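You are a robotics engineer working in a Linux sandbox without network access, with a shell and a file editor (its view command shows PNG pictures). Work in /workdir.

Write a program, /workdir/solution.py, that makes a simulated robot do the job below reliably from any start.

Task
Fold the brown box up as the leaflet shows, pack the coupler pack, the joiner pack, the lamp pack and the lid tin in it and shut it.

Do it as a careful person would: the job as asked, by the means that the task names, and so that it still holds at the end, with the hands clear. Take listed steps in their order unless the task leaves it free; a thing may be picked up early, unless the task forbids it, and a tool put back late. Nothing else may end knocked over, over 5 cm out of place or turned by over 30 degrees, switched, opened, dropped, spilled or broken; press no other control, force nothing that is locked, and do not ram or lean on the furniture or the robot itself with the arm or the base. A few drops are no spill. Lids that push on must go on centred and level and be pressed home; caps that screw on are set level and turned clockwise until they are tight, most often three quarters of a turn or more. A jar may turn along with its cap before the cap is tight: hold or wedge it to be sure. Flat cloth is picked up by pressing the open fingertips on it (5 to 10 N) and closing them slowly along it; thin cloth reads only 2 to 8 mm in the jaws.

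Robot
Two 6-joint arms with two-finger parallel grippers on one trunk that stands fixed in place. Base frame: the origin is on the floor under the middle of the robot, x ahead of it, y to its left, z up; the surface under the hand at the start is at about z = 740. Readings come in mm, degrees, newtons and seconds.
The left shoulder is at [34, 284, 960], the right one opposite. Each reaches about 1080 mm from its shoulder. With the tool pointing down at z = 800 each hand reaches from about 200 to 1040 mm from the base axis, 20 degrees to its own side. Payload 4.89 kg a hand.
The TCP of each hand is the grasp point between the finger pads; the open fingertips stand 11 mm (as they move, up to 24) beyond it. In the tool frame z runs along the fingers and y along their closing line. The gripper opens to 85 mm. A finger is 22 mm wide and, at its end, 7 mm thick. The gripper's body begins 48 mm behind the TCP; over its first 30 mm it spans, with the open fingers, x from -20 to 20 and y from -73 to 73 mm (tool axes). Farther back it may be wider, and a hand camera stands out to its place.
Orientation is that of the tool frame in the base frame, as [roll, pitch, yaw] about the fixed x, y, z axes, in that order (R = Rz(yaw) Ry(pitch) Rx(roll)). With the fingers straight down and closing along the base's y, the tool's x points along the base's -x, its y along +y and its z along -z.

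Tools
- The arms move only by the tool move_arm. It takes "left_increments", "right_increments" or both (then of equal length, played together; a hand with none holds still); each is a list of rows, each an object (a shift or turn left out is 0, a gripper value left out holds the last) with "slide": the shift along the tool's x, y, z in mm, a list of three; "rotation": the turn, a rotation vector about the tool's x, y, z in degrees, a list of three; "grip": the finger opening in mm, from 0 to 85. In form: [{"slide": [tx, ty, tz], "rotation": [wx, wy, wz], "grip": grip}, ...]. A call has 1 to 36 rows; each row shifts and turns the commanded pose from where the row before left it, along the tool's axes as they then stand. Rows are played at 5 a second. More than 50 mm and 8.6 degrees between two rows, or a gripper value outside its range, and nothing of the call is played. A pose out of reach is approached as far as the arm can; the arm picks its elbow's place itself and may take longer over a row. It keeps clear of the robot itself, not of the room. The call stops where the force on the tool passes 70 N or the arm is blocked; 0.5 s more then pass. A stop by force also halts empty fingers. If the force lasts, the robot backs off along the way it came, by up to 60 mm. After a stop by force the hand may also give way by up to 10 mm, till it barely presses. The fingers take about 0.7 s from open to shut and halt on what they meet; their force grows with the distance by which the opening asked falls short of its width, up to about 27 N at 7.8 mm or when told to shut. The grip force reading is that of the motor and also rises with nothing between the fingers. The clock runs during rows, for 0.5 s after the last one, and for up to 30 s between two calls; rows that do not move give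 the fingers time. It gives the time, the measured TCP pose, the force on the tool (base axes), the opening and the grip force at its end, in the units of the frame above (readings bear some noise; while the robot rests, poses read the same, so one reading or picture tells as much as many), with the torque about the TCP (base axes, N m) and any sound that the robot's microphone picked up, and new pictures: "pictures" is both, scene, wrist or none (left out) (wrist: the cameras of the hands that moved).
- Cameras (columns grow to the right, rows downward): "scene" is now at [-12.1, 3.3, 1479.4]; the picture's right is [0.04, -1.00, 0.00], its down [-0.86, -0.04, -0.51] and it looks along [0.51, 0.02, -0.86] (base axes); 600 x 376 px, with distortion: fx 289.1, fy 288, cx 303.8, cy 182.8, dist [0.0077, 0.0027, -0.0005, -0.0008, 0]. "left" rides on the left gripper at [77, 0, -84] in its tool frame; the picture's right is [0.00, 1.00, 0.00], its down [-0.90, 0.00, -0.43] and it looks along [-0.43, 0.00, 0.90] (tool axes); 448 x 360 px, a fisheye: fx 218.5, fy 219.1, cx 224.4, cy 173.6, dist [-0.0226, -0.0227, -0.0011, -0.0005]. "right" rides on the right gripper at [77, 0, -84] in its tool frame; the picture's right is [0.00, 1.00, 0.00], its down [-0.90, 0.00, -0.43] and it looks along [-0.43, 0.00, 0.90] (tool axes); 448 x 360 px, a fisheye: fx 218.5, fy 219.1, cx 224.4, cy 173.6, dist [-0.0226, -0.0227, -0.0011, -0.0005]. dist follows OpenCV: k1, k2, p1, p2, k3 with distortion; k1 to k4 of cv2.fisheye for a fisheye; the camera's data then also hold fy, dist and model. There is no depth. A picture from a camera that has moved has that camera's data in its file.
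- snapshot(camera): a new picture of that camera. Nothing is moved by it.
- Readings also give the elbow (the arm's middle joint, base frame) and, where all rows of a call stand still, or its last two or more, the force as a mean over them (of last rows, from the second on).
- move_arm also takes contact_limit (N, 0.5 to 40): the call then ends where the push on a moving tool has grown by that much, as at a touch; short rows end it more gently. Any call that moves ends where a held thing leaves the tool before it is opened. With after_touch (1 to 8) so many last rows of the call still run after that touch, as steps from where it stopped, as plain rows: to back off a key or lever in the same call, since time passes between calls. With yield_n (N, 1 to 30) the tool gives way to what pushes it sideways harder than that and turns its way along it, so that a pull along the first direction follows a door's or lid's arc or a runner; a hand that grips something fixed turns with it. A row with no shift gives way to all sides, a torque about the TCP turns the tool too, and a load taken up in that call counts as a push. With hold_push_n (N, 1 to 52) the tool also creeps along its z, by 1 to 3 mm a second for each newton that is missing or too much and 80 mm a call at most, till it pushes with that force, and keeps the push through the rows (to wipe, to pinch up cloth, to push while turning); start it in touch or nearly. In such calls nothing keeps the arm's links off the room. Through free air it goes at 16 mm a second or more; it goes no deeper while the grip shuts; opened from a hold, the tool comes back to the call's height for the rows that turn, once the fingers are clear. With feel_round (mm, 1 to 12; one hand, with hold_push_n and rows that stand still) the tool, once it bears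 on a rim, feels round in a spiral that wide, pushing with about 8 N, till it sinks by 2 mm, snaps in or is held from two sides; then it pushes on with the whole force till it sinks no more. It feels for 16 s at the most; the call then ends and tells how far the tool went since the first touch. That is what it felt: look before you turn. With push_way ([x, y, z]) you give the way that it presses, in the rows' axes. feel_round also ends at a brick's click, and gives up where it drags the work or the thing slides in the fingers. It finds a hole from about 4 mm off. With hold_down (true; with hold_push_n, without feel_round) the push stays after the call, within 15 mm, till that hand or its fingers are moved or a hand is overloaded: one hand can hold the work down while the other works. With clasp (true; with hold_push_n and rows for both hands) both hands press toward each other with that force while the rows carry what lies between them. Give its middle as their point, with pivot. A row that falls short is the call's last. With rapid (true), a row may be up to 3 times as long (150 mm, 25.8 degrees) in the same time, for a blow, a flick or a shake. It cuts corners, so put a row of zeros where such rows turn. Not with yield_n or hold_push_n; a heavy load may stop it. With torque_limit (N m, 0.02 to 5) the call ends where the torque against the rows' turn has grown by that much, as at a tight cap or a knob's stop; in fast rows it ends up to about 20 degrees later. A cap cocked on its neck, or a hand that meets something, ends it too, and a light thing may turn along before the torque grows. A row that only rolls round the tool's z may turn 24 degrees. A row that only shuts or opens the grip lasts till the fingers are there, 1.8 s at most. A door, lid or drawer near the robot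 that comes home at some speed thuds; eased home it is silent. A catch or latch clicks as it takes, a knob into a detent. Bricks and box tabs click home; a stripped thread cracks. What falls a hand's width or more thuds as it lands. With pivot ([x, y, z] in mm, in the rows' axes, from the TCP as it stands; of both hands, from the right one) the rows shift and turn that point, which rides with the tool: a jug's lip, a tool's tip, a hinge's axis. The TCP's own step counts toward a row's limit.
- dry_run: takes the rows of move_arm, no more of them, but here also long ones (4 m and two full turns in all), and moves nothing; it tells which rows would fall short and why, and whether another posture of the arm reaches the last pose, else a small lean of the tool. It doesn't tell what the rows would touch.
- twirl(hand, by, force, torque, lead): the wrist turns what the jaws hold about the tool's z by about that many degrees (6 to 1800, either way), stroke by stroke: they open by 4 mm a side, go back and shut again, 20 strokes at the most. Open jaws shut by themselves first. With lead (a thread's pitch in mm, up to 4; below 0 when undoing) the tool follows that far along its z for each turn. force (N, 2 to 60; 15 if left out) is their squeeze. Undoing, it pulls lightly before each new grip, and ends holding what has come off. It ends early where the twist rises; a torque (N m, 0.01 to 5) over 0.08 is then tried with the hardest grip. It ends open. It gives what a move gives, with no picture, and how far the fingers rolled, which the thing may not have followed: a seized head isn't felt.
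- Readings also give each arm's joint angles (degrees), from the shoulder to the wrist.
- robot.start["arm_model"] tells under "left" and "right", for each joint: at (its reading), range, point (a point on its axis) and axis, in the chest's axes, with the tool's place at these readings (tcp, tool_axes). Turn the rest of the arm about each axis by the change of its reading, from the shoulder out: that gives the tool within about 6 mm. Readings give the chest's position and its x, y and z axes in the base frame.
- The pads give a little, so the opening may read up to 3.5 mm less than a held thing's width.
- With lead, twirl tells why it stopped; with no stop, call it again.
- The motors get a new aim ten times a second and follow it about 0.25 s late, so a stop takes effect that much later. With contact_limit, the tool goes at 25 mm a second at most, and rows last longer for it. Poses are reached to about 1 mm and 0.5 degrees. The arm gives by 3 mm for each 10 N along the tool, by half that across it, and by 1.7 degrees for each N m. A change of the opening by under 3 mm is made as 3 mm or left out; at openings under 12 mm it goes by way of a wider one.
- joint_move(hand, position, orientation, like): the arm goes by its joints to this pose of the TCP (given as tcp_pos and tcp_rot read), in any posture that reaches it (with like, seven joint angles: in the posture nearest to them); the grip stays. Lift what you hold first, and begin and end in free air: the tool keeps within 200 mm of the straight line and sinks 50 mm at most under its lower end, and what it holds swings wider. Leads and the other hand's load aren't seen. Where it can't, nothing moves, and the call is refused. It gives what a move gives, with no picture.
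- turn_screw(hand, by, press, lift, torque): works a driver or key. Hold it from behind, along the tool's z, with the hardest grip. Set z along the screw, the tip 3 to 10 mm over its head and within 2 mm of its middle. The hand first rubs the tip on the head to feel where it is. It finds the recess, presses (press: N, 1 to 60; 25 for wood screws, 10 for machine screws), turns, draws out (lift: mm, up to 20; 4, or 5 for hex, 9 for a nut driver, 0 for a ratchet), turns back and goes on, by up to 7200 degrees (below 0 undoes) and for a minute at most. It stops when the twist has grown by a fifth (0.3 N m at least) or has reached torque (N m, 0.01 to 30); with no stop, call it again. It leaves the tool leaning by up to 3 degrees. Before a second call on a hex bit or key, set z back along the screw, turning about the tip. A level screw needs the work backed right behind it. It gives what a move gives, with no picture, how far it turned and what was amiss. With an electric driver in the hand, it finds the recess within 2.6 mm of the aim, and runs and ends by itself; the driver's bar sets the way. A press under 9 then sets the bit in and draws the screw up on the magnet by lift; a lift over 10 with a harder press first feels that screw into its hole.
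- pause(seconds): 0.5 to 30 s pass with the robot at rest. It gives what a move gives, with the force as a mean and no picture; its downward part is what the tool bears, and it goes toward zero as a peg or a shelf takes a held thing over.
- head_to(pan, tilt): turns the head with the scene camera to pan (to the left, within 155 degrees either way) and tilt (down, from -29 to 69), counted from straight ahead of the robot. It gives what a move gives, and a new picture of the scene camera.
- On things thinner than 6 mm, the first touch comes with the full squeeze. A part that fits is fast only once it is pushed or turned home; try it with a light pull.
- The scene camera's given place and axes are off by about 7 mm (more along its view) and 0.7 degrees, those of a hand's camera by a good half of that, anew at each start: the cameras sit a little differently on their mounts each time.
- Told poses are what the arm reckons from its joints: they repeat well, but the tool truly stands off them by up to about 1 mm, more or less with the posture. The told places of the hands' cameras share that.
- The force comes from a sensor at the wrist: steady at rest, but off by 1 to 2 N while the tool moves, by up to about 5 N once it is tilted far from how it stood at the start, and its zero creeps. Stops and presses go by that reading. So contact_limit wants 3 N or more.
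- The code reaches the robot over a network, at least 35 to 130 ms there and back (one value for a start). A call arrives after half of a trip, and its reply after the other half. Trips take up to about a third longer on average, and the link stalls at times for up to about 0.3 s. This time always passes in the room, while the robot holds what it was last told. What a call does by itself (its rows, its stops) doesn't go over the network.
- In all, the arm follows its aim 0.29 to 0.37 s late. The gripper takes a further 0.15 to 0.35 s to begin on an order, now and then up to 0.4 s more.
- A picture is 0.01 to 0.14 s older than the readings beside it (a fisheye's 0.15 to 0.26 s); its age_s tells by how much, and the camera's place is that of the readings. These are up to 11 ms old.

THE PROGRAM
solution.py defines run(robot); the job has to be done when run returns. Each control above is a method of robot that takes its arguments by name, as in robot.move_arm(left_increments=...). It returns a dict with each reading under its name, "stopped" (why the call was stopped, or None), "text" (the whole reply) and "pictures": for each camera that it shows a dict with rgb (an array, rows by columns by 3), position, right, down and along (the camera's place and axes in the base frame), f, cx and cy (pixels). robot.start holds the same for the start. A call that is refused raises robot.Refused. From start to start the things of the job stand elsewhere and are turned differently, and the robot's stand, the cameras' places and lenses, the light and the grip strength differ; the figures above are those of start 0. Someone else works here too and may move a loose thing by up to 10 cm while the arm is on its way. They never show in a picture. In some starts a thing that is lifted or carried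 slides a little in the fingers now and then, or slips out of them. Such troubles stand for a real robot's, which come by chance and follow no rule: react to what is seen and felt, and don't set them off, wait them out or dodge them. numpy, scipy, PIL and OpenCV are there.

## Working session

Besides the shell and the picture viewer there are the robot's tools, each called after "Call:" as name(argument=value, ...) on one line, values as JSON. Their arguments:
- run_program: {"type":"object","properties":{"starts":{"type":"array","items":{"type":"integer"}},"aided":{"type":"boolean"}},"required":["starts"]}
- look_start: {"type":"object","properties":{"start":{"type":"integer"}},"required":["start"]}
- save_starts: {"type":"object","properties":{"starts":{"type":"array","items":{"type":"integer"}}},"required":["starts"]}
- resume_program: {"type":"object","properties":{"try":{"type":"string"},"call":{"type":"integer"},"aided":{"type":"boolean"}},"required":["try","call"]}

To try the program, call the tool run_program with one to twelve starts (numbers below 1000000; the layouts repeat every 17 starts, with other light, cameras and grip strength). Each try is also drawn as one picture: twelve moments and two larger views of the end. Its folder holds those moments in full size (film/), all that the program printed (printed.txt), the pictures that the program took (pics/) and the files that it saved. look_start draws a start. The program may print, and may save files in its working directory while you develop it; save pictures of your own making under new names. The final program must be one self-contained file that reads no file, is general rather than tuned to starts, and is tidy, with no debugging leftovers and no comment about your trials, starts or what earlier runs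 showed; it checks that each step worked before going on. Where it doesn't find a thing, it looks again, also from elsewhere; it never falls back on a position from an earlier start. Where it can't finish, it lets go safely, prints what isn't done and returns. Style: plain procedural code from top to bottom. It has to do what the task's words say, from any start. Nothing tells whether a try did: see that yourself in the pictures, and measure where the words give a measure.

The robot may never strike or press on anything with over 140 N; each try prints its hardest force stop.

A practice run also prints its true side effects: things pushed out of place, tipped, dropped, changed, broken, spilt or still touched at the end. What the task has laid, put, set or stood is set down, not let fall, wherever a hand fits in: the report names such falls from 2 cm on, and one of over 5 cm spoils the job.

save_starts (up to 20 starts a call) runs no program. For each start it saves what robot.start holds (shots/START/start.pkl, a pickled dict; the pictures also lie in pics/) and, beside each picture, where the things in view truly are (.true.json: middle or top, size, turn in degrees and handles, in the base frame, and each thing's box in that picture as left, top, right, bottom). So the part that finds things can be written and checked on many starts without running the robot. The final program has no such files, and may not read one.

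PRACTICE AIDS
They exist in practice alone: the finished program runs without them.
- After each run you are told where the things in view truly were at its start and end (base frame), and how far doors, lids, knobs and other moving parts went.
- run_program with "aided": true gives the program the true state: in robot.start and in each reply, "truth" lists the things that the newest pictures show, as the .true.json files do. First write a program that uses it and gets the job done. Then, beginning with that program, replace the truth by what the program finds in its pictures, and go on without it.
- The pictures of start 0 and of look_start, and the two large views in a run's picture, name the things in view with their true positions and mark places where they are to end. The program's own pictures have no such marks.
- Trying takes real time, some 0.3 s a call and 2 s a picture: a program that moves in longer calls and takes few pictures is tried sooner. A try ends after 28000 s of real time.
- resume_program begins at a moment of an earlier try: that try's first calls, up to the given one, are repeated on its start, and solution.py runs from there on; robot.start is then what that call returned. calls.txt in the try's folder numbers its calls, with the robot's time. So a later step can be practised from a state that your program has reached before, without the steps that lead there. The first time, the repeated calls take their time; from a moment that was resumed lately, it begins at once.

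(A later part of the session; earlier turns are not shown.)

Call:
run_program(starts=[17,18,21,24,29,33], aided=true)

```text
start 17: the program ran to its end; ended at 866 s after 508 calls; force stops 0; side effects: none; picture: runs/052_start17/film.png
truly, at the start (base frame, mm): brown box middle [433.0, -70.0, 741.0], turned -86.0 degrees; coupler pack middle [382.0, 185.0, 749.0], turned -80.0 degrees; brown box inside top [435.0, -70.0, 743.0], turned -86.0 degrees; joiner pack middle [504.0, 131.0, 749.0], turned 135.0 degrees; lamp pack middle [571.0, -255.0, 749.0], turned -46.0 degrees; lid tin middle [400.0, -284.0, 749.0], turned 128.0 degrees; brown box left lid wing middle [587.0, 44.0, 741.0], turned to 0.0 degrees (shut 90.0, open 0.0); brown box left back ear middle [507.0, 49.0, 741.0], turned to 0.0 degrees (shut 90.0, open 0.0); brown box right lid wing middle [601.0, -162.0, 741.0], turned to 0.0 degrees (shut 90.0, open 0.0); brown box right back ear middle [522.0, -178.0, 741.0], turned to 0.0 degrees (shut 90.0, open 0.0); brown box lid middle [591.0, -60.0, 741.0], turned to -0.0 degrees (shut 90.0, open 0.0); brown box lid flap middle [663.0, -55.0, 741.0], turned to 0.0 degrees (shut 90.0, open 0.0); box leaflet middle [837.0, -37.0, 873.0], turned -77.0 degrees; brown box left side middle [426.0, 44.0, 741.0], turned to 0.0 degrees (shut 90.0, open 0.0); brown box back wall middle [515.0, -65.0, 741.0], turned to -0.0 degrees (shut 90.0, open 0.0); brown box right side middle [441.0, -184.0, 741.0], turned to 0.0 degrees (shut 90.0, open 0.0)
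truly, at the end (base frame, mm): folded red t-shirt middle [390.0, -487.0, 771.0], turned 1.0 degrees; folded red t-shirt middle [397.0, -478.0, 750.0], turned -1.0 degrees; brown box left side middle [433.0, 18.0, 764.0], turned to 89.8 degrees (shut 90.0, open 0.0); brown box right side middle [444.0, -164.0, 764.0], turned to 89.8 degrees (shut 90.0, open 0.0); brown box wall top middle [383.0, -77.0, 787.0], turned to 76.1 degrees (shut 90.0, open 0.0); brown box lid middle [446.0, -73.0, 785.0], turned to 94.0 degrees (shut 90.0, open 0.0); brown box lid flap middle [391.0, -76.0, 766.0], turned to 85.7 degrees (shut 90.0, open 0.0); brown box inner wall middle [387.0, -76.0, 766.0], turned to 102.8 degrees (shut 90.0, open 0.0); brown box front wall middle [380.0, -77.0, 764.0], turned to 89.6 degrees (shut 90.0, open 0.0); brown box back wall middle [499.0, -69.0, 764.0], turned to 87.3 degrees (shut 90.0, open 0.0)
truly, parts that move: brown box left lid wing turns from 90 (shut) to 0 (open) degrees: 0 at the start, 0 to 164.8 on the way, 94.4 at the end; brown box left back ear turns from 90 (shut) to 0 (open) degrees: 0 at the start, -4.4 to 155.1 on the way, 89.4 at the end; brown box right lid wing turns from 90 (shut) to 0 (open) degrees: 0 at the start, 0 to 165.6 on the way, 94.6 at the end; brown box right back ear turns from 90 (shut) to 0 (open) degrees: 0 at the start, -2.6 to 154.3 on the way, 89.4 at the end; brown box lid turns from 90 (shut) to 0 (open) degrees: -0 at the start, -0.1 to 95.6 on the way, 94 at the end; brown box lid flap turns from 90 (shut) to 0 (open) degrees: 0 at the start, -0.1 to 135.4 on the way, 85.7 at the end; brown box left side turns from 90 (shut) to 0 (open) degrees: 0 at the start, 0 to 136.6 on the way, 89.8 at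 the end; brown box back wall turns from 90 (shut) to 0 (open) degrees: -0 at the start, -0.2 to 90.6 on the way, 87.3 at the end
The box is folded, packed and shut.

start 18: the program ran to its end; ended at 732 s after 447 calls; force stops 0; side effects: none; picture: runs/052_start18/film.png
truly, at the start (base frame, mm): brown box middle [463.0, -20.0, 741.0], turned 118.0 degrees; coupler pack middle [286.0, 218.0, 749.0], turned 138.0 degrees; brown box inside top [462.0, -20.0, 743.0], turned 118.0 degrees; joiner pack middle [288.0, 105.0, 749.0], turned -80.0 degrees; lamp pack middle [556.0, -216.0, 749.0], turned -88.0 degrees; lid tin middle [251.0, -219.0, 749.0], turned -34.0 degrees; brown box left side middle [518.0, -120.0, 741.0], turned to 0.0 degrees (shut 90.0, open 0.0); brown box left back ear middle [446.0, -158.0, 741.0], turned to 0.0 degrees (shut 90.0, open 0.0); brown box left front ear middle [592.0, -80.0, 741.0], turned to -0.0 degrees (shut 90.0, open 0.0); brown box right front ear middle [483.0, 121.0, 741.0], turned to -0.0 degrees (shut 90.0, open 0.0); brown box left lid wing middle [371.0, -187.0, 741.0], turned to 0.0 degrees (shut 90.0, open 0.0); brown box inner wall middle [580.0, 44.0, 741.0], turned to 0.0 degrees (shut 90.0, open 0.0); brown box wall top middle [558.0, 32.0, 741.0], turned to -0.0 degrees (shut 90.0, open 0.0); brown box right side middle [409.0, 81.0, 741.0], turned to 0.0 degrees (shut 90.0, open 0.0); brown box front wall middle [535.0, 19.0, 741.0], turned to -0.0 degrees (shut 90.0, open 0.0); folded red t-shirt middle [340.0, -437.0, 771.0], turned 1.0 degrees
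truly, at the end (base frame, mm): brown box middle [471.0, -24.0, 741.0], turned 119.0 degrees; coupler pack middle [286.0, 218.0, 749.0], turned 138.0 degrees; brown box inside top [469.0, -25.0, 743.0], turned 119.0 degrees; joiner pack middle [288.0, 105.0, 749.0], turned -80.0 degrees; lamp pack middle [556.0, -216.0, 749.0], turned -88.0 degrees; lid tin middle [251.0, -219.0, 749.0], turned -34.0 degrees; brown box left lid wing middle [377.0, -173.0, 782.0], turned to 95.1 degrees (shut 90.0, open 0.0); folded red t-shirt middle [340.0, -437.0, 771.0], turned 1.0 degrees; folded red t-shirt middle [347.0, -428.0, 750.0], turned -1.0 degrees; brown box left back ear middle [454.0, -110.0, 765.0], turned to 88.8 degrees (shut 90.0, open 0.0); brown box right side middle [427.0, 56.0, 764.0], turned to 88.7 degrees (shut 90.0, open 0.0); brown box left side middle [515.0, -105.0, 764.0], turned to 88.7 degrees (shut 90.0, open 0.0); brown box lid flap middle [287.0, -125.0, 796.0], turned to 69.2 degrees (shut 90.0, open 0.0); brown box lid middle [335.0, -99.0, 766.0], turned to -2.2 degrees (shut 90.0, open 0.0); brown box wall top middle [520.0, 3.0, 787.0], turned to 80.0 degrees (shut 90.0, open 0.0); brown box right back ear middle [389.0, 7.0, 765.0], turned to 87.3 degrees (shut 90.0, open 0.0)
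truly, parts that move: brown box left side turns from 90 (shut) to 0 (open) degrees: 0 at the start, 0 to 136.4 on the way, 88.7 at the end; brown box left back ear turns from 90 (shut) to 0 (open) degrees: 0 at the start, -4 to 156.3 on the way, 88.8 at the end; brown box left front ear turns from 90 (shut) to 0 (open) degrees: -0 at the start, -4 to 154.8 on the way, 89.6 at the end; brown box right front ear turns from 90 (shut) to 0 (open) degrees: -0 at the start, -3.1 to 152.7 on the way, 89.6 at the end; brown box left lid wing turns from 90 (shut) to 0 (open) degrees: 0 at the start, 0 to 166.4 on the way, 95.1 at the end; brown box inner wall turns from 90 (shut) to 0 (open) degrees: 0 at the start, 0 to 143.9 on the way, 98.9 at the end; brown box wall top turns from 90 (shut) to 0 (open) degrees: -0 at the start, -0 to 84.6 on the way, 80 at the end; brown box right side turns from 90 (shut) to 0 (open) degrees: 0 at the start, 0 to 135.9 on the way, 88.7 at the end
Not done: raise the back wall; pack the things; shut the lid

start 21: the program ran to its end; ended at 598 s after 360 calls; force stops 0; side effects: none; picture: runs/052_start21/film.png
truly, at the start (base frame, mm): brown box middle [634.0, -9.0, 741.0], turned -41.0 degrees; coupler pack middle [361.0, 76.0, 749.0], turned 122.0 degrees; brown box inside top [635.0, -8.0, 743.0], turned -41.0 degrees; joiner pack middle [458.0, 99.0, 749.0], turned -108.0 degrees; lamp pack middle [857.0, -75.0, 749.0], turned -135.0 degrees; lid tin middle [729.0, -230.0, 749.0], turned -30.0 degrees; brown box left lid wing middle [660.0, 181.0, 741.0], turned to 0.0 degrees (shut 90.0, open 0.0); box leaflet middle [904.0, 309.0, 873.0], turned -61.0 degrees; brown box left back ear middle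 [600.0, 127.0, 741.0], turned to 0.0 degrees (shut 90.0, open 0.0); brown box lid flap middle [784.0, 166.0, 741.0], turned to 0.0 degrees (shut 90.0, open 0.0); brown box lid middle [737.0, 111.0, 741.0], turned to -0.0 degrees (shut 90.0, open 0.0); brown box back wall middle [687.0, 53.0, 741.0], turned to -0.0 degrees (shut 90.0, open 0.0); brown box left side middle [547.0, 65.0, 741.0], turned to 0.0 degrees (shut 90.0, open 0.0); brown box right front ear middle [666.0, -147.0, 741.0], turned to -0.0 degrees (shut 90.0, open 0.0); brown box right lid wing middle [817.0, 46.0, 741.0], turned to 0.0 degrees (shut 90.0, open 0.0); folded red t-shirt middle [903.0, -352.0, 771.0], turned 46.0 degrees
truly, at the end (base frame, mm): brown box middle [646.0, -10.0, 742.0], turned -40.0 degrees; coupler pack middle [361.0, 76.0, 749.0], turned 122.0 degrees; brown box inside top [647.0, -9.0, 743.0], turned -40.0 degrees; joiner pack middle [458.0, 99.0, 749.0], turned -108.0 degrees; lamp pack middle [857.0, -75.0, 749.0], turned -135.0 degrees; lid tin middle [729.0, -230.0, 749.0], turned -30.0 degrees; brown box left lid wing middle [683.0, 168.0, 758.0], turned to 94.3 degrees (shut 90.0, open 0.0); brown box lid flap middle [784.0, 155.0, 759.0], turned to 79.8 degrees (shut 90.0, open 0.0); brown box lid middle [747.0, 111.0, 741.0], turned to 0.1 degrees (shut 90.0, open 0.0); brown box right lid wing middle [828.0, 47.0, 742.0], turned to 0.6 degrees (shut 90.0, open 0.0); brown box left back ear middle [631.0, 75.0, 765.0], turned to 88.6 degrees (shut 90.0, open 0.0); brown box back wall middle [698.0, 52.0, 742.0], turned to -0.1 degrees (shut 90.0, open 0.0); brown box right back ear middle [733.0, -10.0, 765.0], turned to 88.6 degrees (shut 90.0, open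 0.0); brown box left side middle [575.0, 48.0, 764.0], turned to 88.7 degrees (shut 90.0, open 0.0); brown box right side middle [717.0, -69.0, 764.0], turned to 88.7 degrees (shut 90.0, open 0.0); brown box wall top middle [610.0, -53.0, 787.0], turned to 80.6 degrees (shut 90.0, open 0.0)
truly, parts that move: brown box left lid wing turns from 90 (shut) to 0 (open) degrees: 0 at the start, 0 to 164.5 on the way, 94.3 at the end; brown box left back ear turns from 90 (shut) to 0 (open) degrees: 0 at the start, -2.2 to 155.6 on the way, 88.6 at the end; brown box lid flap turns from 90 (shut) to 0 (open) degrees: 0 at the start, 0 to 134.7 on the way, 79.8 at the end; brown box lid turns from 90 (shut) to 0 (open) degrees: -0 at the start, -0.1 to 0.3 on the way, 0.1 at the end; brown box back wall turns from 90 (shut) to 0 (open) degrees: -0 at the start, -0.4 to 0.3 on the way, -0.1 at the end; brown box left side turns from 90 (shut) to 0 (open) degrees: 0 at the start, 0 to 135.4 on the way, 88.7 at the end; brown box right front ear turns from 90 (shut) to 0 (open) degrees: -0 at the start, -2.4 to 154.1 on the way, 89.6 at the end; brown box right lid wing turns from 90 (shut) to 0 (open) degrees: 0 at the start, 0 to 0.6 on the way, 0.6 at the end
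Trouble while trying to fold the second wing up: the right hand could not reach its place
Trouble while trying to fold the second wing up: the right hand could not reach its place
Trouble while trying to fold the second wing up: the right hand could not reach its place
Not done: fold the second wing up; raise the back wall; pack the things; shut the lid

start 24: the program ran to its end; ended at 886 s after 553 calls; force stops 0; side effects: none; picture: runs/052_start24/film.png
truly, at the start (base frame, mm): brown box middle [412.0, -111.0, 741.0], turned -88.0 degrees; coupler pack middle [412.0, 126.0, 749.0], turned -45.0 degrees; brown box inside top [414.0, -111.0, 743.0], turned -88.0 degrees; joiner pack middle [583.0, 65.0, 749.0], turned 168.0 degrees; lamp pack middle [507.0, -332.0, 749.0], turned 45.0 degrees; lid tin middle [381.0, -322.0, 749.0], turned 150.0 degrees; brown box left lid wing middle [569.0, -1.0, 741.0], turned to 0.0 degrees (shut 90.0, open 0.0); brown box left back ear middle [489.0, 6.0, 741.0], turned to 0.0 degrees (shut 90.0, open 0.0); folded red t-shirt middle [390.0, -537.0, 771.0], turned 1.0 degrees; brown box left side middle [408.0, 3.0, 741.0], turned to 0.0 degrees (shut 90.0, open 0.0); folded red t-shirt middle [397.0, -527.0, 750.0], turned -1.0 degrees; box leaflet middle [802.0, -27.0, 873.0], turned -85.0 degrees; brown box lid middle [570.0, -105.0, 741.0], turned to -0.0 degrees (shut 90.0, open 0.0); brown box back wall middle [494.0, -108.0, 741.0], turned to -0.0 degrees (shut 90.0, open 0.0); brown box lid flap middle [642.0, -102.0, 741.0], turned to 0.0 degrees (shut 90.0, open 0.0); brown box left front ear middle [324.0, 0.0, 741.0], turned to -0.0 degrees (shut 90.0, open 0.0)
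truly, at the end (base frame, mm): brown box middle [391.0, -80.0, 741.0], turned -90.0 degrees; coupler pack middle [430.0, 139.0, 749.0], turned -45.0 degrees; brown box inside top [392.0, -80.0, 743.0], turned -90.0 degrees; joiner pack middle [509.0, 139.0, 749.0], turned 168.0 degrees; lamp pack middle [507.0, -332.0, 749.0], turned 45.0 degrees; lid tin middle [381.0, -322.0, 749.0], turned 150.0 degrees; folded red t-shirt middle [390.0, -537.0, 771.0], turned 1.0 degrees; brown box right side middle [391.0, -171.0, 764.0], turned to 90.2 degrees (shut 90.0, open 0.0); brown box left side middle [390.0, 12.0, 764.0], turned to 90.2 degrees (shut 90.0, open 0.0); folded red t-shirt middle [397.0, -527.0, 750.0], turned -1.0 degrees; brown box right back ear middle [471.0, -164.0, 764.0], turned to 14.7 degrees (shut 90.0, open 0.0); brown box left back ear middle [447.0, -14.0, 764.0], turned to 88.0 degrees (shut 90.0, open 0.0); brown box right lid wing middle [549.0, -165.0, 767.0], turned to 95.3 degrees (shut 90.0, open 0.0); brown box left lid wing middle [548.0, 7.0, 767.0], turned to 94.2 degrees (shut 90.0, open 0.0); brown box wall top middle [335.0, -80.0, 787.0], turned to 75.3 degrees (shut 90.0, open 0.0); brown box inner wall middle [338.0, -80.0, 766.0], turned to 103.5 degrees (shut 90.0, open 0.0)
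truly, parts that move: brown box left lid wing turns from 90 (shut) to 0 (open) degrees: 0 at the start, 0 to 164.9 on the way, 94.2 at the end; brown box left back ear turns from 90 (shut) to 0 (open) degrees: 0 at the start, -2.2 to 154.8 on the way, 88 at the end; brown box left side turns from 90 (shut) to 0 (open) degrees: 0 at the start, 0 to 135.5 on the way, 90.2 at the end; brown box lid turns from 90 (shut) to 0 (open) degrees: -0 at the start, -0.1 to 9.2 on the way, 9.2 at the end; brown box back wall turns from 90 (shut) to 0 (open) degrees: -0 at the start, -0.2 to 0.5 on the way, -0 at the end; brown box lid flap turns from 90 (shut) to 0 (open) degrees: 0 at the start, -0.1 to 135.5 on the way, 80.3 at the end; brown box left front ear turns from 90 (shut) to 0 (open) degrees: -0 at the start, -2.2 to 153.4 on the way, 89.6 at the end; brown box right side turns from 90 (shut) to 0 (open) degrees: 0 at the start, 0 to 136.3 on the way, 90.2 at the end
Not done: raise the back wall; pack the things; shut the lid

start 29: the program ran to its end; ended at 864 s after 527 calls; force stops 0; side effects: none; picture: runs/052_start29/film.png
truly, at the start (base frame, mm): brown box middle [623.0, -49.0, 741.0], turned -34.0 degrees; coupler pack middle [570.0, 201.0, 749.0], turned -52.0 degrees; brown box inside top [624.0, -48.0, 743.0], turned -34.0 degrees; joiner pack middle [463.0, 87.0, 749.0], turned -5.0 degrees; lamp pack middle [896.0, -49.0, 749.0], turned -171.0 degrees; lid tin middle [816.0, -159.0, 749.0], turned -73.0 degrees; brown box left lid wing middle [625.0, 142.0, 741.0], turned to 0.0 degrees (shut 90.0, open 0.0); brown box left back ear middle [573.0, 82.0, 741.0], turned to 0.0 degrees (shut 90.0, open 0.0); brown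 box inner wall middle [549.0, -160.0, 741.0], turned to -0.0 degrees (shut 90.0, open 0.0); brown box wall top middle [563.0, -139.0, 741.0], turned to -0.0 degrees (shut 90.0, open 0.0); brown box right front ear middle [671.0, -182.0, 741.0], turned to -0.0 degrees (shut 90.0, open 0.0); brown box front wall middle [577.0, -117.0, 741.0], turned to -0.0 degrees (shut 90.0, open 0.0); brown box left side middle [528.0, 14.0, 741.0], turned to 0.0 degrees (shut 90.0, open 0.0); brown box lid middle [710.0, 83.0, 741.0], turned to -0.0 degrees (shut 90.0, open 0.0); brown box right side middle [718.0, -112.0, 741.0], turned to 0.0 degrees (shut 90.0, open 0.0); brown box lid flap middle [750.0, 143.0, 741.0], turned to 0.0 degrees (shut 90.0, open 0.0)
truly, at the end (base frame, mm): brown box middle [636.0, -54.0, 741.0], turned -32.0 degrees; coupler pack middle [619.0, -13.0, 752.0], turned -33.0 degrees; brown box inside top [637.0, -52.0, 743.0], turned -32.0 degrees; joiner pack middle [592.0, -53.0, 752.0], turned 148.0 degrees; lamp pack middle [896.0, -49.0, 749.0], turned -171.0 degrees; lid tin middle [686.0, -52.0, 752.0], turned -15.0 degrees; brown box right lid wing middle [772.0, 1.0, 824.0], turned to 94.2 degrees (shut 90.0, open 0.0); brown box lid flap middle [719.0, 77.0, 866.0], turned to 79.2 degrees (shut 90.0, open 0.0); brown box right back ear middle [722.0, -42.0, 765.0], turned to 88.4 degrees (shut 90.0, open 0.0); brown box lid middle [705.0, 55.0, 811.0], turned to 6.7 degrees (shut 90.0, open 0.0); brown box right side middle [714.0, -103.0, 764.0], turned to 88.6 degrees (shut 90.0, open 0.0); brown box back wall middle [677.0, 11.0, 756.0], turned to 41.1 degrees (shut 90.0, open 0.0); brown box left lid wing middle [627.0, 93.0, 824.0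], turned to 94.7 degrees (shut 90.0, open 0.0); brown box wall top middle [606.0, -101.0, 787.0], turned to 79.5 degrees (shut 90.0, open 0.0); brown box inner wall middle [608.0, -98.0, 766.0], turned to 99.5 degrees (shut 90.0, open 0.0); brown box left back ear middle [610.0, 30.0, 765.0], turned to 87.5 degrees (shut 90.0, open 0.0)
truly, parts that move: brown box left lid wing turns from 90 (shut) to 0 (open) degrees: 0 at the start, 0 to 165.5 on the way, 94.7 at the end; brown box left back ear turns from 90 (shut) to 0 (open) degrees: 0 at the start, -0.8 to 153.3 on the way, 87.5 at the end; brown box inner wall turns from 90 (shut) to 0 (open) degrees: -0 at the start, -0 to 146 on the way, 99.5 at the end; brown box wall top turns from 90 (shut) to 0 (open) degrees: -0 at the start, -11.1 to 80.1 on the way, 79.5 at the end; brown box right front ear turns from 90 (shut) to 0 (open) degrees: -0 at the start, -2.3 to 154.4 on the way, 89.6 at the end; brown box front wall turns from 90 (shut) to 0 (open) degrees: -0 at the start, -0.1 to 90.6 on the way, 89.4 at the end; brown box left side turns from 90 (shut) to 0 (open) degrees: 0 at the start, 0 to 134.6 on the way, 88.6 at the end; brown box lid turns from 90 (shut) to 0 (open) degrees: -0 at the start, -0.2 to 19.8 on the way, 6.7 at the end
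Trouble while trying to pack the things: the left hand could not reach its place
Trouble while trying to pack the things: the left hand could not reach its place
Trouble while trying to pack the things: the left hand could not reach its place
Not done: pack the things; shut the lid

start 33: the program ran to its end; ended at 828 s after 511 calls; force stops 0; side effects: none; picture: runs/052_start33/film.png
truly, at the start (base frame, mm): brown box middle [422.0, 21.0, 741.0], turned -61.0 degrees; coupler pack middle [385.0, 250.0, 749.0], turned -2.0 degrees; brown box inside top [424.0, 22.0, 743.0], turned -61.0 degrees; joiner pack middle [515.0, 281.0, 749.0], turned 32.0 degrees; lamp pack middle [459.0, -228.0, 749.0], turned 115.0 degrees; lid tin middle [609.0, -101.0, 749.0], turned -20.0 degrees; brown box left lid wing middle [513.0, 189.0, 741.0], turned to 0.0 degrees (shut 90.0, open 0.0); brown box left back ear middle [438.0, 160.0, 741.0], turned to 0.0 degrees (shut 90.0, open 0.0); brown box right side middle [477.0, -79.0, 741.0], turned to 0.0 degrees (shut 90.0, open 0.0); brown box right back ear middle [548.0, -39.0, 741.0], turned to 0.0 degrees (shut 90.0, open 0.0); brown box right front ear middle [403.0, -119.0, 741.0], turned to -0.0 degrees (shut 90.0, open 0.0); brown box right lid wing middle [613.0, 8.0, 741.0], turned to 0.0 degrees (shut 90.0, open 0.0); brown box lid flap middle [624.0, 132.0, 741.0], turned to 0.0 degrees (shut 90.0, open 0.0); brown box lid middle [561.0, 98.0, 741.0], turned to -0.0 degrees (shut 90.0, open 0.0); brown box back wall middle [494.0, 61.0, 741.0], turned to -0.0 degrees (shut 90.0, open 0.0); brown box left side middle [367.0, 121.0, 741.0], turned to 0.0 degrees (shut 90.0, open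 0.0)
truly, at the end (base frame, mm): folded red t-shirt middle [440.0, -437.0, 771.0], turned 1.0 degrees; folded red t-shirt middle [447.0, -428.0, 750.0], turned -1.0 degrees; brown box left lid wing middle [391.0, 98.0, 769.0], turned to 93.9 degrees (shut 90.0, open 0.0); brown box left side middle [384.0, 100.0, 764.0], turned to 89.6 degrees (shut 90.0, open 0.0); brown box right side middle [474.0, -59.0, 764.0], turned to 89.6 degrees (shut 90.0, open 0.0); brown box wall top middle [380.0, -7.0, 787.0], turned to 82.0 degrees (shut 90.0, open 0.0); brown box front wall middle [377.0, -8.0, 764.0], turned to 89.4 degrees (shut 90.0, open 0.0); brown box inner wall middle [383.0, -5.0, 765.0], turned to 97.0 degrees (shut 90.0, open 0.0); brown box lid flap middle [387.0, -3.0, 766.0], turned to 85.5 degrees (shut 90.0, open 0.0); brown box back wall middle [481.0, 50.0, 764.0], turned to 87.3 degrees (shut 90.0, open 0.0); brown box lid middle [435.0, 24.0, 785.0], turned to 94.1 degrees (shut 90.0, open 0.0)
truly, parts that move: brown box left lid wing turns from 90 (shut) to 0 (open) degrees: 0 at the start, 0 to 164.5 on the way, 93.9 at the end; brown box left back ear turns from 90 (shut) to 0 (open) degrees: 0 at the start, -2.1 to 156.8 on the way, 89.4 at the end; brown box right side turns from 90 (shut) to 0 (open) degrees: 0 at the start, 0 to 135.8 on the way, 89.6 at the end; brown box right back ear turns from 90 (shut) to 0 (open) degrees: 0 at the start, -2.8 to 154.1 on the way, 88 at the end; brown box right front ear turns from 90 (shut) to 0 (open) degrees: -0 at the start, -2.8 to 152.4 on the way, 89.6 at the end; brown box right lid wing turns from 90 (shut) to 0 (open) degrees: 0 at the start, 0 to 164.9 on the way, 94.3 at the end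; brown box lid flap turns from 90 (shut) to 0 (open) degrees: 0 at the start, 0 to 134 on the way, 85.5 at the end; brown box lid turns from 90 (shut) to 0 (open) degrees: -0 at the start, -0.6 to 94.1 on the way, 94.1 at the end
The box is folded, packed and shut.
```

```bash
cd /workdir && grep -v "(-6\|(-5\|grip [0-9]" runs/052_start17/log.txt | cut -c1-175
```

```text
[0] === find the box and the things 
survey 0.82 [432.3 -70.6   3.9] [-0.2 -1.6 -2.1  0.3 -0.1  0.1] [-0.1  3.1 -3.4 -0.5  0.1 -0.1]
    coupler pack d7 [-33.8 254.8] -84 err [-0.8 -3.7] -1 z9
    lid tin d7 [ -46.2 -209.4] -4 err [0.4 1.3] 0 z9
    joiner pack d7 [ 85.2 196.2] -49 err [ 0.  -0.1] 0 z9
    lamp pack d7 [ 125.4 -198.3] -52 err [-0.6 -5. ] -2 z9
[38] === fold the first side up 
    find d8 0.79 moved [-0.4 -0.1 -0.1] err [-1.2 -0.7 -0.3]  
[56] hold | r [  0.4 -45.    5.1] F[-3.1 -1.1 27.1] w20 
    find d9 0.79 moved [ 0.1 -0.3  0.1] err [-1.2 -1.  -0.2]  
[68] catch, edge off 0.4 | l [  0.5 147.9   0.4] F[-1.  11.4  4.6] w51 
[71] lifted | l [  0.5 108.   46.1] F[0.7 3.2 6.1] w51 
[94] overfolded | l [ 0.4 80.  25.2] F[0.3 4.7 2.3] w51 
    find d10 0.85 moved [ 0.2 -0.7  0.1] err [-2.  -0.6 -0.2]  LS=81
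    folds ('side', 1) [61 55 30]
[100] === fold the second side up 
    find d11 0.81 moved [ 0.7  0.4 -0. ] err [-1.3 -0.3 -0.2]  
[114] hold | l [ 0.9 44.6  5.5] F[-1.8  3.  24.8] w21 
    find d12 0.85 moved [ 0.2 -0.2 -0.1] err [-1.1 -0.5 -0.2]  
[126] catch, edge off -0.7 | r [  -0.2 -146.8    0.2] F[  0.4 -10.    3.1] w50 
[129] lifted | r [  -0.7 -107.7   44.1] F[ 0.9 -3.2  0.9] w50 
[152] overfolded | r [  0.3 -79.4  25.3] F[ 0.1 -4.9  1.7] w50 
    find d13 0.87 moved [ 0.3  0.3 -0. ] err [-0.8 -0.3 -0.3]  LS=81 RS=81
    folds ('side', -1) [58 47 31]
[159] === fold the first two ears in 
[160] !! | l [-0.6 45.9 52.9] F[ 0.1  0.2 -1. ] w20 STOP stopped in row 3 (left hand): the held thing left the tool; the commanded pose is now the measured one
    find d14 0.86 moved [0.  0.2 0.1] err [-0.7 -0.1 -0.1]  
[168] hold | l [ 0.5 44.7  5.3] F[-4.7  3.5 27.3] w21 
    find d15 0.84 moved [ 0.1 -0.3 -0. ] err [-0.6 -0.4 -0.2]  
[183] ear | r [-29.2 -65.1  12.3] F[ 0.2  0.6 -0.4] w0 
[197] ear | r [ 29.8 -64.8  11.8] F[0.9 0.8 0. ] w0 
    find d16 0.87 moved [ 0.6 -0.3 -0.1] err [-1.1 -0.7 -0.2]  LS=81 RBE=88 RFE=87 RS=81
    folds ('side', -1) [57 50 36]
    folds ('ear', -1, -1) [57 57 58]
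    folds ('ear', -1, 1) [57 57 57]
[210] === fold the other two ears in 
    find d17 0.90 moved [-0.6  0.6 -0.1] err [-1.6 -0.1 -0.3]  
[225] hold | r [  0.2 -45.1   5.1] F[-5.5  0.1 27.7] w21 
    find d18 0.86 moved [0.3 0.1 0.2] err [-1.4 -0.  -0.1]  
[239] ear | l [-29.8  65.7  12.3] F[-0.3 -0.7  0.3] w0 
[254] ear | l [29.6 65.4 12. ] F[ 0.6 -0.6  0.5] w0 
    find d19 0.91 moved [ 0.7 -0.1  0.1] err [-1.7 -0.1 -0. ]  LBE=88 LFE=87 LS=82 RBE=88 RFE=87 RS=81
    folds ('side', 1) [65 58 45]
    folds ('ear', 1, -1) [65 65 65]
    folds ('ear', 1, 1) [65 65 64]
[267] === fold the front wall up 
[269] !! | r [ -1.2 -45.2  54.3] F[-0.1  0.  -0.9] w20 STOP stopped in row 3 (right hand): the held thing left the tool; the commanded pose is now the measured one
    find d20 0.89 moved [ 0.6  0.2 -0.1] err [-1.1  0.1 -0.1]  
[279] hold | r [ 20.7 -12.    6.2] F[-5.6 -1.  39.5] w21 
    find d21 0.72 moved [-0.5  0.4  0.3] err [-1.6  0.6  0.1]  
[293] catch, edge off -0.9 | l [-162.1   -0.2    0.6] F[-12.5   1.7   4.1] w36 
[297] lifted | l [-128.5   -0.8   36.9] F[-4.9  0.2  2.7] w36 
[310] overfolded | l [-92.1  -0.2  16.4] F[-0.4  0.5  3.4] w36 
     inner IW=84 LBE=88 LFE=87 LS=82 RBE=88 RFE=87 RS=81 WT=4 [-5.7 -0.2  0.1]
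[325] catch, edge off -3.2 | l [-118.1   -0.1    0.5] F[-9.8  1.4  6.6] w36 
[328] lifted | l [-74.   -0.2  48.8] F[-3.1 -0.4  1.2] w36 
    find d22 0.82 moved [ 4.9  0.7 -0.2] err [-0.8  0.2 -0.1]  FW=38 IW=84 LBE=88 LFE=87 LS=82 RBE=88 RFE=87 RS=81
    folds front top inner [53 23 24]
[337] === roll the inner wall over and click its tabs home 
[339] !! | r [ 18.  -13.3  57.4] F[ 0.3  0.1 -1.1] w20 STOP stopped in row 3 (right hand): the held thing left the tool; the commanded pose is now the measured one
    find d23 0.86 moved [-0.3 -0.6 -0.1] err [-1.1 -0.4 -0.2]  FW=38 IW=84 LBE=88 LFE=87 LS=82 RBE=88 RFE=87 RS=81 WT=4
[347] hold | r [ 20.3 -12.1   6.3] F[-8.  -0.2 38.9] w22 
    find d24 0.68 moved [1.1 0.5 0.1] err [-0.   0.1 -0.1]  
[358] straddle | l [-71.2  14.4  32.9] F[0.8 0.2 0.7] w75 
[361] scooped | l [-40.5  14.8  59.7] F[-2.8  0.3  2.1] w64 
[371] !! | l [-49.2  14.4  28.3] F[-0.6 -0.9 -0.9] w20 STOP stopped in row 2 (left hand): the held thing left the tool; the commanded pose is now the measured one
[380] !! | r [ 18.2 -13.   48.5] F[ 1.1 -0.1 -1.3] w20 STOP stopped in row 4 (right hand): the held thing left the tool; the commanded pose is now the measured one
[386] press clicks 0 | r [-56.2 -64.7  54. ] F[-7.4  0.7 41.2] w0 | l [-56.   14.6  20.9] F[2.2 0.1 0. ] w9 
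    find d25 0.85 moved [-0.3 -1.   0.7] err [-0.4 -0.9  0.6]  IW=102 LBE=88 LFE=90 LS=89 RBE=88 RFE=90 RS=89 WT=77
    folds front top inner ('side', 1) ('side', -1) [68 11 25 25 33 34 26]
[404] === fold the flap up 
    find d26 0.87 moved [-0.5  0.4 -0.3] err [-0.9 -0.4  0.3]  LBE=88 LS=89 RBE=88 RS=89 WT=77
[415] hold | l [119.8  -0.8   6.9] F[-5.3  5.4 37.6] w22 
    find d27 0.65 moved [ 0.4 -0.8  0.2] err [-0.5 -0.2  0.5]  LBE=88 LS=89 RBE=88 RS=89
[431] catch, edge off 1.0 | r [260.6  -0.    0.8] F[16.   2.  -0.5] w37 
[434] lifted | r [226.6   0.   38.2] F[ 3.5 -1.1  6. ] w37 
[452] overfolded | r [205.2  -0.3  21.6] F[ 5.1 -0.   3.1] w37 
    find d28 0.85 moved [ 0.7 -0.3 -0.3] err [ 0.2 -0.6  0.2]  IW=102 LBE=88 LS=89 flap=80 RBE=88 RS=89
    folds flap [31 24 19]
[462] === fold the first wing up 
[464] !! | l [119.5   1.1  53.9] F[0.7 0.3 0.2] w20 STOP stopped in row 3 (left hand): the held thing left the tool; the commanded pose is now the measured one
    find d29 0.77 moved [-0.5 -0.4  0.3] err [-0.2 -0.9  0.5]  LBE=88 LS=89 flap=80 RBE=88
[475] hold | l [160.6  35.    5.4] F[-5.7  3.7 29.5] w22 
    find d30 0.66 moved [ 0.4  0.1 -0.1] err [-0.8 -0.8  0.4]  IW=102 LBE=88 LS=89 flap=80 RBE=88 RS=89
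[490] catch, edge off 0.5 | r [ 172.  -134.7    0. ] F[ -0.6 -12.1   4.7] w14 
[493] lifted | r [ 172.1 -101.7   34.1] F[ 0.8 -2.8  0.4] w14 
[504] overfolded | r [172.1 -72.3   9.2] F[-1.4 -0.1  2.7] w14 
    find d31 0.82 moved [-0.1  0.  -0. ] err [-0.9 -0.8  0.4]  IW=102 LBE=88 LS=89 flap=80 RBE=88 RLW=95 RS=89
    folds ('wing', -1) [40 39 32]
[512] === fold the second wing up 
[514] !! | l [159.2  35.2  56. ] F[ 0.1  0.5 -0.8] w20 STOP stopped in row 3 (left hand): the held thing left the tool; the commanded pose is now the measured one
    find d32 0.82 moved [0.2 0.2 0.2] err [-0.7 -0.6  0.6]  LBE=88 LS=89 flap=80 RBE=88 RLW=95 RS=89 WT=77
[527] hold | r [160.4 -34.9   4.8] F[-6.3 -0.1 30.9] w21 
    find d33 0.71 moved [ 0.4 -0.   0.1] err [-0.3 -0.7  0.7]  IW=102 LBE=88 LS=89 flap=80 RBE=88 RLW=95 RS=89
[540] catch, edge off 0.1 | l [171.7 134.3   0.6] F[-1.4 10.4  3.3] w14 
[543] lifted | l [171.8 101.7  35.2] F[0.1 2.7 1. ] w14 
[554] overfolded | l [171.9  72.2   9.9] F[-0.5 -0.5  2.7] w14 
    find d34 0.83 moved [ 0.4 -0.2  0. ] err [0.1 0.1 0.7]  IW=102 LBE=88 LLW=94 LS=89 flap=80 RBE=88 RLW=95 RS=89
    folds ('wing', 1) [45 47 38]
[562] === raise the back wall 
[564] !! | r [159.5 -35.2  57.8] F[ 0.   0.1 -1.2] w20 STOP stopped in row 3 (right hand): the held thing left the tool; the commanded pose is now the measured one
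    find d35 0.91 moved [ 0.6  0.2 -0.4] err [0.7 0.2 0.3]  FW=90 IW=102 LBE=88 LS=89 RBE=88 RFE=90 RS=89 WT=77
[579] hold | l [0.1 9.6 5.8] F[-0.9  6.3 32.2] w22 
    find d36 0.81 moved [-0.1  0.4 -0.1] err [-0.3  0.7  0.2]  FW=90 IW=102 LBE=88 LS=89 flap=80 RBE=88 RFE=90 RS=89 WT=77
[595] catch, edge off -0.3 | r [224.6  -0.1   0.1] F[7.6 0.2 0.3] w36 
[598] lifted | r [140.3  -0.3 135.8] F[ 2.5 -1.3  1.1] w36 
     back lifted BW=15 FW=90 LBE=88 LLW=94 LS=89 flap=80 RBE=88 RS=89 WT=77 [-0.3  0.7  0.2]
[616] back up | r [ 71.4  -0.1 137.5] F[ 2.2 -0.5 -0.9] w36 
[620] !! | l [-0.6  9.8 56.8] F[ 0.6 -0.   0.1] w20 STOP stopped in row 3 (left hand): the held thing left the tool; the commanded pose is now the measured one
   ~~ ['left hand out of reach, approached as far as the arm can: row 5 (row 5: the arm would meet the other arm; short by 14.0 mm and 0.0 degrees)']
    find d37 0.89 moved [ 0.4 -1.7  0.1] err [0.1 0.  0.3]  IW=102 LBE=88 LLW=94 LS=89 RBE=88 RLW=95 RS=89 WT=77
    folds back lid [28 15 13 19 22 25 31 37 50 37 32 32 37 36 33 18  9 11  6]
    find d38 0.86 moved [-0.   0.  -0.1] err [0.  0.1 0.2]  
    folds back lid [27 15 14 19 19 24 29 34 47 35 30 32 36 37 31 19  7  9  5]
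[634] === pack the things 
    coupler pack d39 [-39.6 261.9] -83 err [1.1 0.3] 1 z9
[645] down | l [-39.9 262.3   5.2] F[ 0.1 -0.3  0.1] w79 
[648] gripped 62 | l [-39.8 262.5   5.4] F[-0.4 -0.7  2. ] w62 
    find d40 0.88 moved [0.3 0.3 0.1] err [0.3 0.4 0.4]  BW=43 FW=90 IW=102 LBE=88 LLW=94 LS=89 lid=2 flap=80 RBE=88 WT=77
[656] over slot, off [ 1.1 -0.2] True | l [26.8 34.9 65.2] F[ 0.3  0.1 -0.7] w62 
[661] set down | l [26.4 34.4  8.4] F[ 0.1 -0.   0.1] w62 STOP stopped in row 17 (left hand): the force on the tool changed by as much as was asked; the commanded pose now l
    coupler pack d41 [28.2 34.6] -90 err [ 2.7 -0.2] 1 z12
    lid tin d42 [-116.8 -189.7] -4 err [-1.9 -1.5] 0 z9
[682] down | r [-116.5 -189.6    6. ] F[ 0.1 -0.1 -0.2] w62 
[685] gripped 45 | r [-116.7 -189.5    5.6] F[ 0.1 -0.6 -0.6] w45 
    find d43 0.74 moved [ 8.4 -0.3 -0.1] err [ 8.7 -0.6  0.2] BAD BW=43 FW=90 IW=102 LBE=88 lid=2 flap=80 RBE=88 RLW=95 RS=89 WT=77
[692] over slot, off [-7.1  1.1] True | r [ 18.9 -39.8  64.4] F[-0.4  0.  -0.9] w45 
    find d44 0.76 moved [0.  0.3 0. ] err [ 8.8 -0.3  0.2] BAD 
[695] over slot, off [0.6 0. ] True | r [ 25.6 -40.8  64.4] F[-0.3 -0.5 -0.8] w45 
[700] set down | r [ 25.2 -40.7   8.3] F[-0.1  0.5  0.6] w45 STOP stopped in row 17 (right hand): the force on the tool changed by as much as was asked; the commanded pose now
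    lid tin d45 [ 27. -41.] -4 err [ 0.7 -0.6] 0 z12
    joiner pack d46 [ 68.6 199.3] -49 err [0.4 0.2] 0 z9
[720] down | l [ 68.8 199.    6.2] F[-0.3 -0.3  0.3] w79 
[724] gripped 60 | l [ 68.6 199.3   5.6] F[-0.2 -0.7 -0.3] w60 
    find d47 0.88 moved [-9.   0.2 -0.1] err [-0.2  0.6  0.1]  BW=43 FW=90 IW=102 LBE=88 LLW=94 LS=89 lid=2 RBE=86 RS=89 WT=77
[733] over slot, off [11.2 -0.8] True | l [-12.1  35.5  65.3] F[ 0.6 -0.7 -0.2] w60 
    find d48 0.88 moved [0.3 0.2 0.1] err [0.1 0.7 0.2]  BW=43 FW=90 LBE=88 LLW=94 LS=89 lid=2 flap=80 RBE=86 RS=89 WT=77
[736] over slot, off [-0.3  0.4] True | l [-23.6  36.   65.4] F[ 0.8 -0.4 -0.4] w60 
[741] set down | l [-22.6  35.3   8.3] F[ 0.3 -0.7  0.1] w60 STOP stopped in row 17 (left hand): the force on the tool changed by as much as was asked; the commanded pose now 
    joiner pack d49 [-15.9  35.5] 90 err [6.6 0.4] -0 z12
    lamp pack d50 [ 115.6 -191.3] -53 err [0.5 0.5] -2 z9
[760] down | r [ 115.8 -191.4    5.3] F[-0.  -0.1 -0.8] w69 
[763] gripped 52 | r [ 115.7 -191.4    5. ] F[-0.2  0.1 -0.6] w52 
    find d51 0.91 moved [-0.3 -1.1 -0.1] err [-0.3 -0.3  0.1]  BW=43 FW=90 IW=102 LBE=88 LS=89 lid=2 RBE=86 RLW=95 RS=89 WT=77
[773] over slot, off [3.  0.3] True | r [-20.8 -38.1  66. ] F[ 0.6 -0.6 -1.3] w52 
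[779] set down | r [-23.3 -38.5   7.8] F[ 0.3 -0.1  0.3] w52 STOP stopped in row 17 (right hand): the force on the tool changed by as much as was asked; the commanded pose now
    lamp pack d52 [-17.9 -38.8] -89 err [ 5.6 -0.8] 0 z12
    find d53 0.86 moved [0.1 0.1 0.2] err [-0.2 -0.3  0.3]  IW=102 LBE=88 LLW=94 LS=89 RBE=86 RLW=95 RS=89 WT=77
    coupler pack d54 [26.8 36.1] 89 err [0.9 0.7] -1 z12
    lid tin d54 [ 35.1 -40.7] -4 err [-0.2 -0.3] 0 z12
    joiner pack d54 [-22.7  37.2] 89 err [-0.5  1.2] -1 z12
    lamp pack d54 [-24.  -39.5] -90 err [-0.3 -1.4] -0 z12
[794] === shut the lid 
    find d55 0.85 moved [-0.5  0.3 -0.3] err [-0.7  0.1 -0. ]  BW=43 FW=90 LBE=88 LS=89 lid=2 RBE=86 RS=89 WT=77
[812] lid 55 | r [ 3.4 -5.9 92.4] F[ 4.  -0.4 -0.3] w0 | l [-73.   -0.5  38.2] F[-1.9 -0.6 -0.3] w60 
[819] lid 70 | r [-5.9 -6.  77.8] F[3.3 1.  1.9] w0 | l [-59.    5.4  54.5] F[-0.7  0.4 -0.7] w0 
[821] lid 76 | r [-8.1 -6.4 71.6] F[ 3.  -0.2  3.1] w0 | l [-59.4   6.5  54.3] F[-1.2 -0.  -1.5] w0 
[823] lid 80 | r [-9.7 -6.3 67.5] F[ 4.4 -0.5  2.8] w0 | l [-61.6   6.1  53.5] F[-1.9  0.3 -0.4] w0 
     guide off BW=90 FW=90 LBE=90 LLW=94 lid=77 flap=98 RBE=90 RLW=95 RS=89 WT=76 [ 2.3 -0.1  1. ]
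[829] press 44 | r [-12.6  -6.1  45.6] F[-0.5 -0.3  2.4] w0 
[830] press 40 | r [-12.3  -5.9  43.5] F[-1.3 -0.6  8.8] w0 
[831] press 37 | r [-12.2  -5.9  43.3] F[-3.  -1.4 15.3] w0 
[832] press 35 | r [-11.7  -5.9  43.2] F[-4.  -1.8 20.5] w0 
[833] press 33 | r [-11.7  -5.8  43.1] F[-3.6 -2.9 25.3] w0 
     pressed BW=88 FW=90 IW=103 LLW=94 LS=90 lid=96 flap=84 RBE=89 RLW=95 RS=90 WT=76 [ 2.3 -0.1 -0. ]
    find d56 0.95 moved [-2.8 -0.8 -0.9] err [-0.5 -0.7 -0.9]  FW=90 IW=103 LLW=94 LS=90 lid=94 flap=86 RBE=89 RLW=95 RS=90 WT=76
    folds back lid [78  5 10  9 15 18 21 25 26 25 26 28 29 25 27 13 43 63 62]
    find d57 0.93 moved [0.3 0.1 0.3] err [-0.3 -0.7 -0.6]  
    folds back lid [75  4  9  9 15 17 22 24 25 24 25 27 28 25 26 12 40 61 60]
     end BW=87 FW=90 IW=103 LLW=94 LS=90 lid=94 flap=86 RBE=89 RLW=95 RS=90 WT=76 [-0.3 -0.7 -0.6]
```

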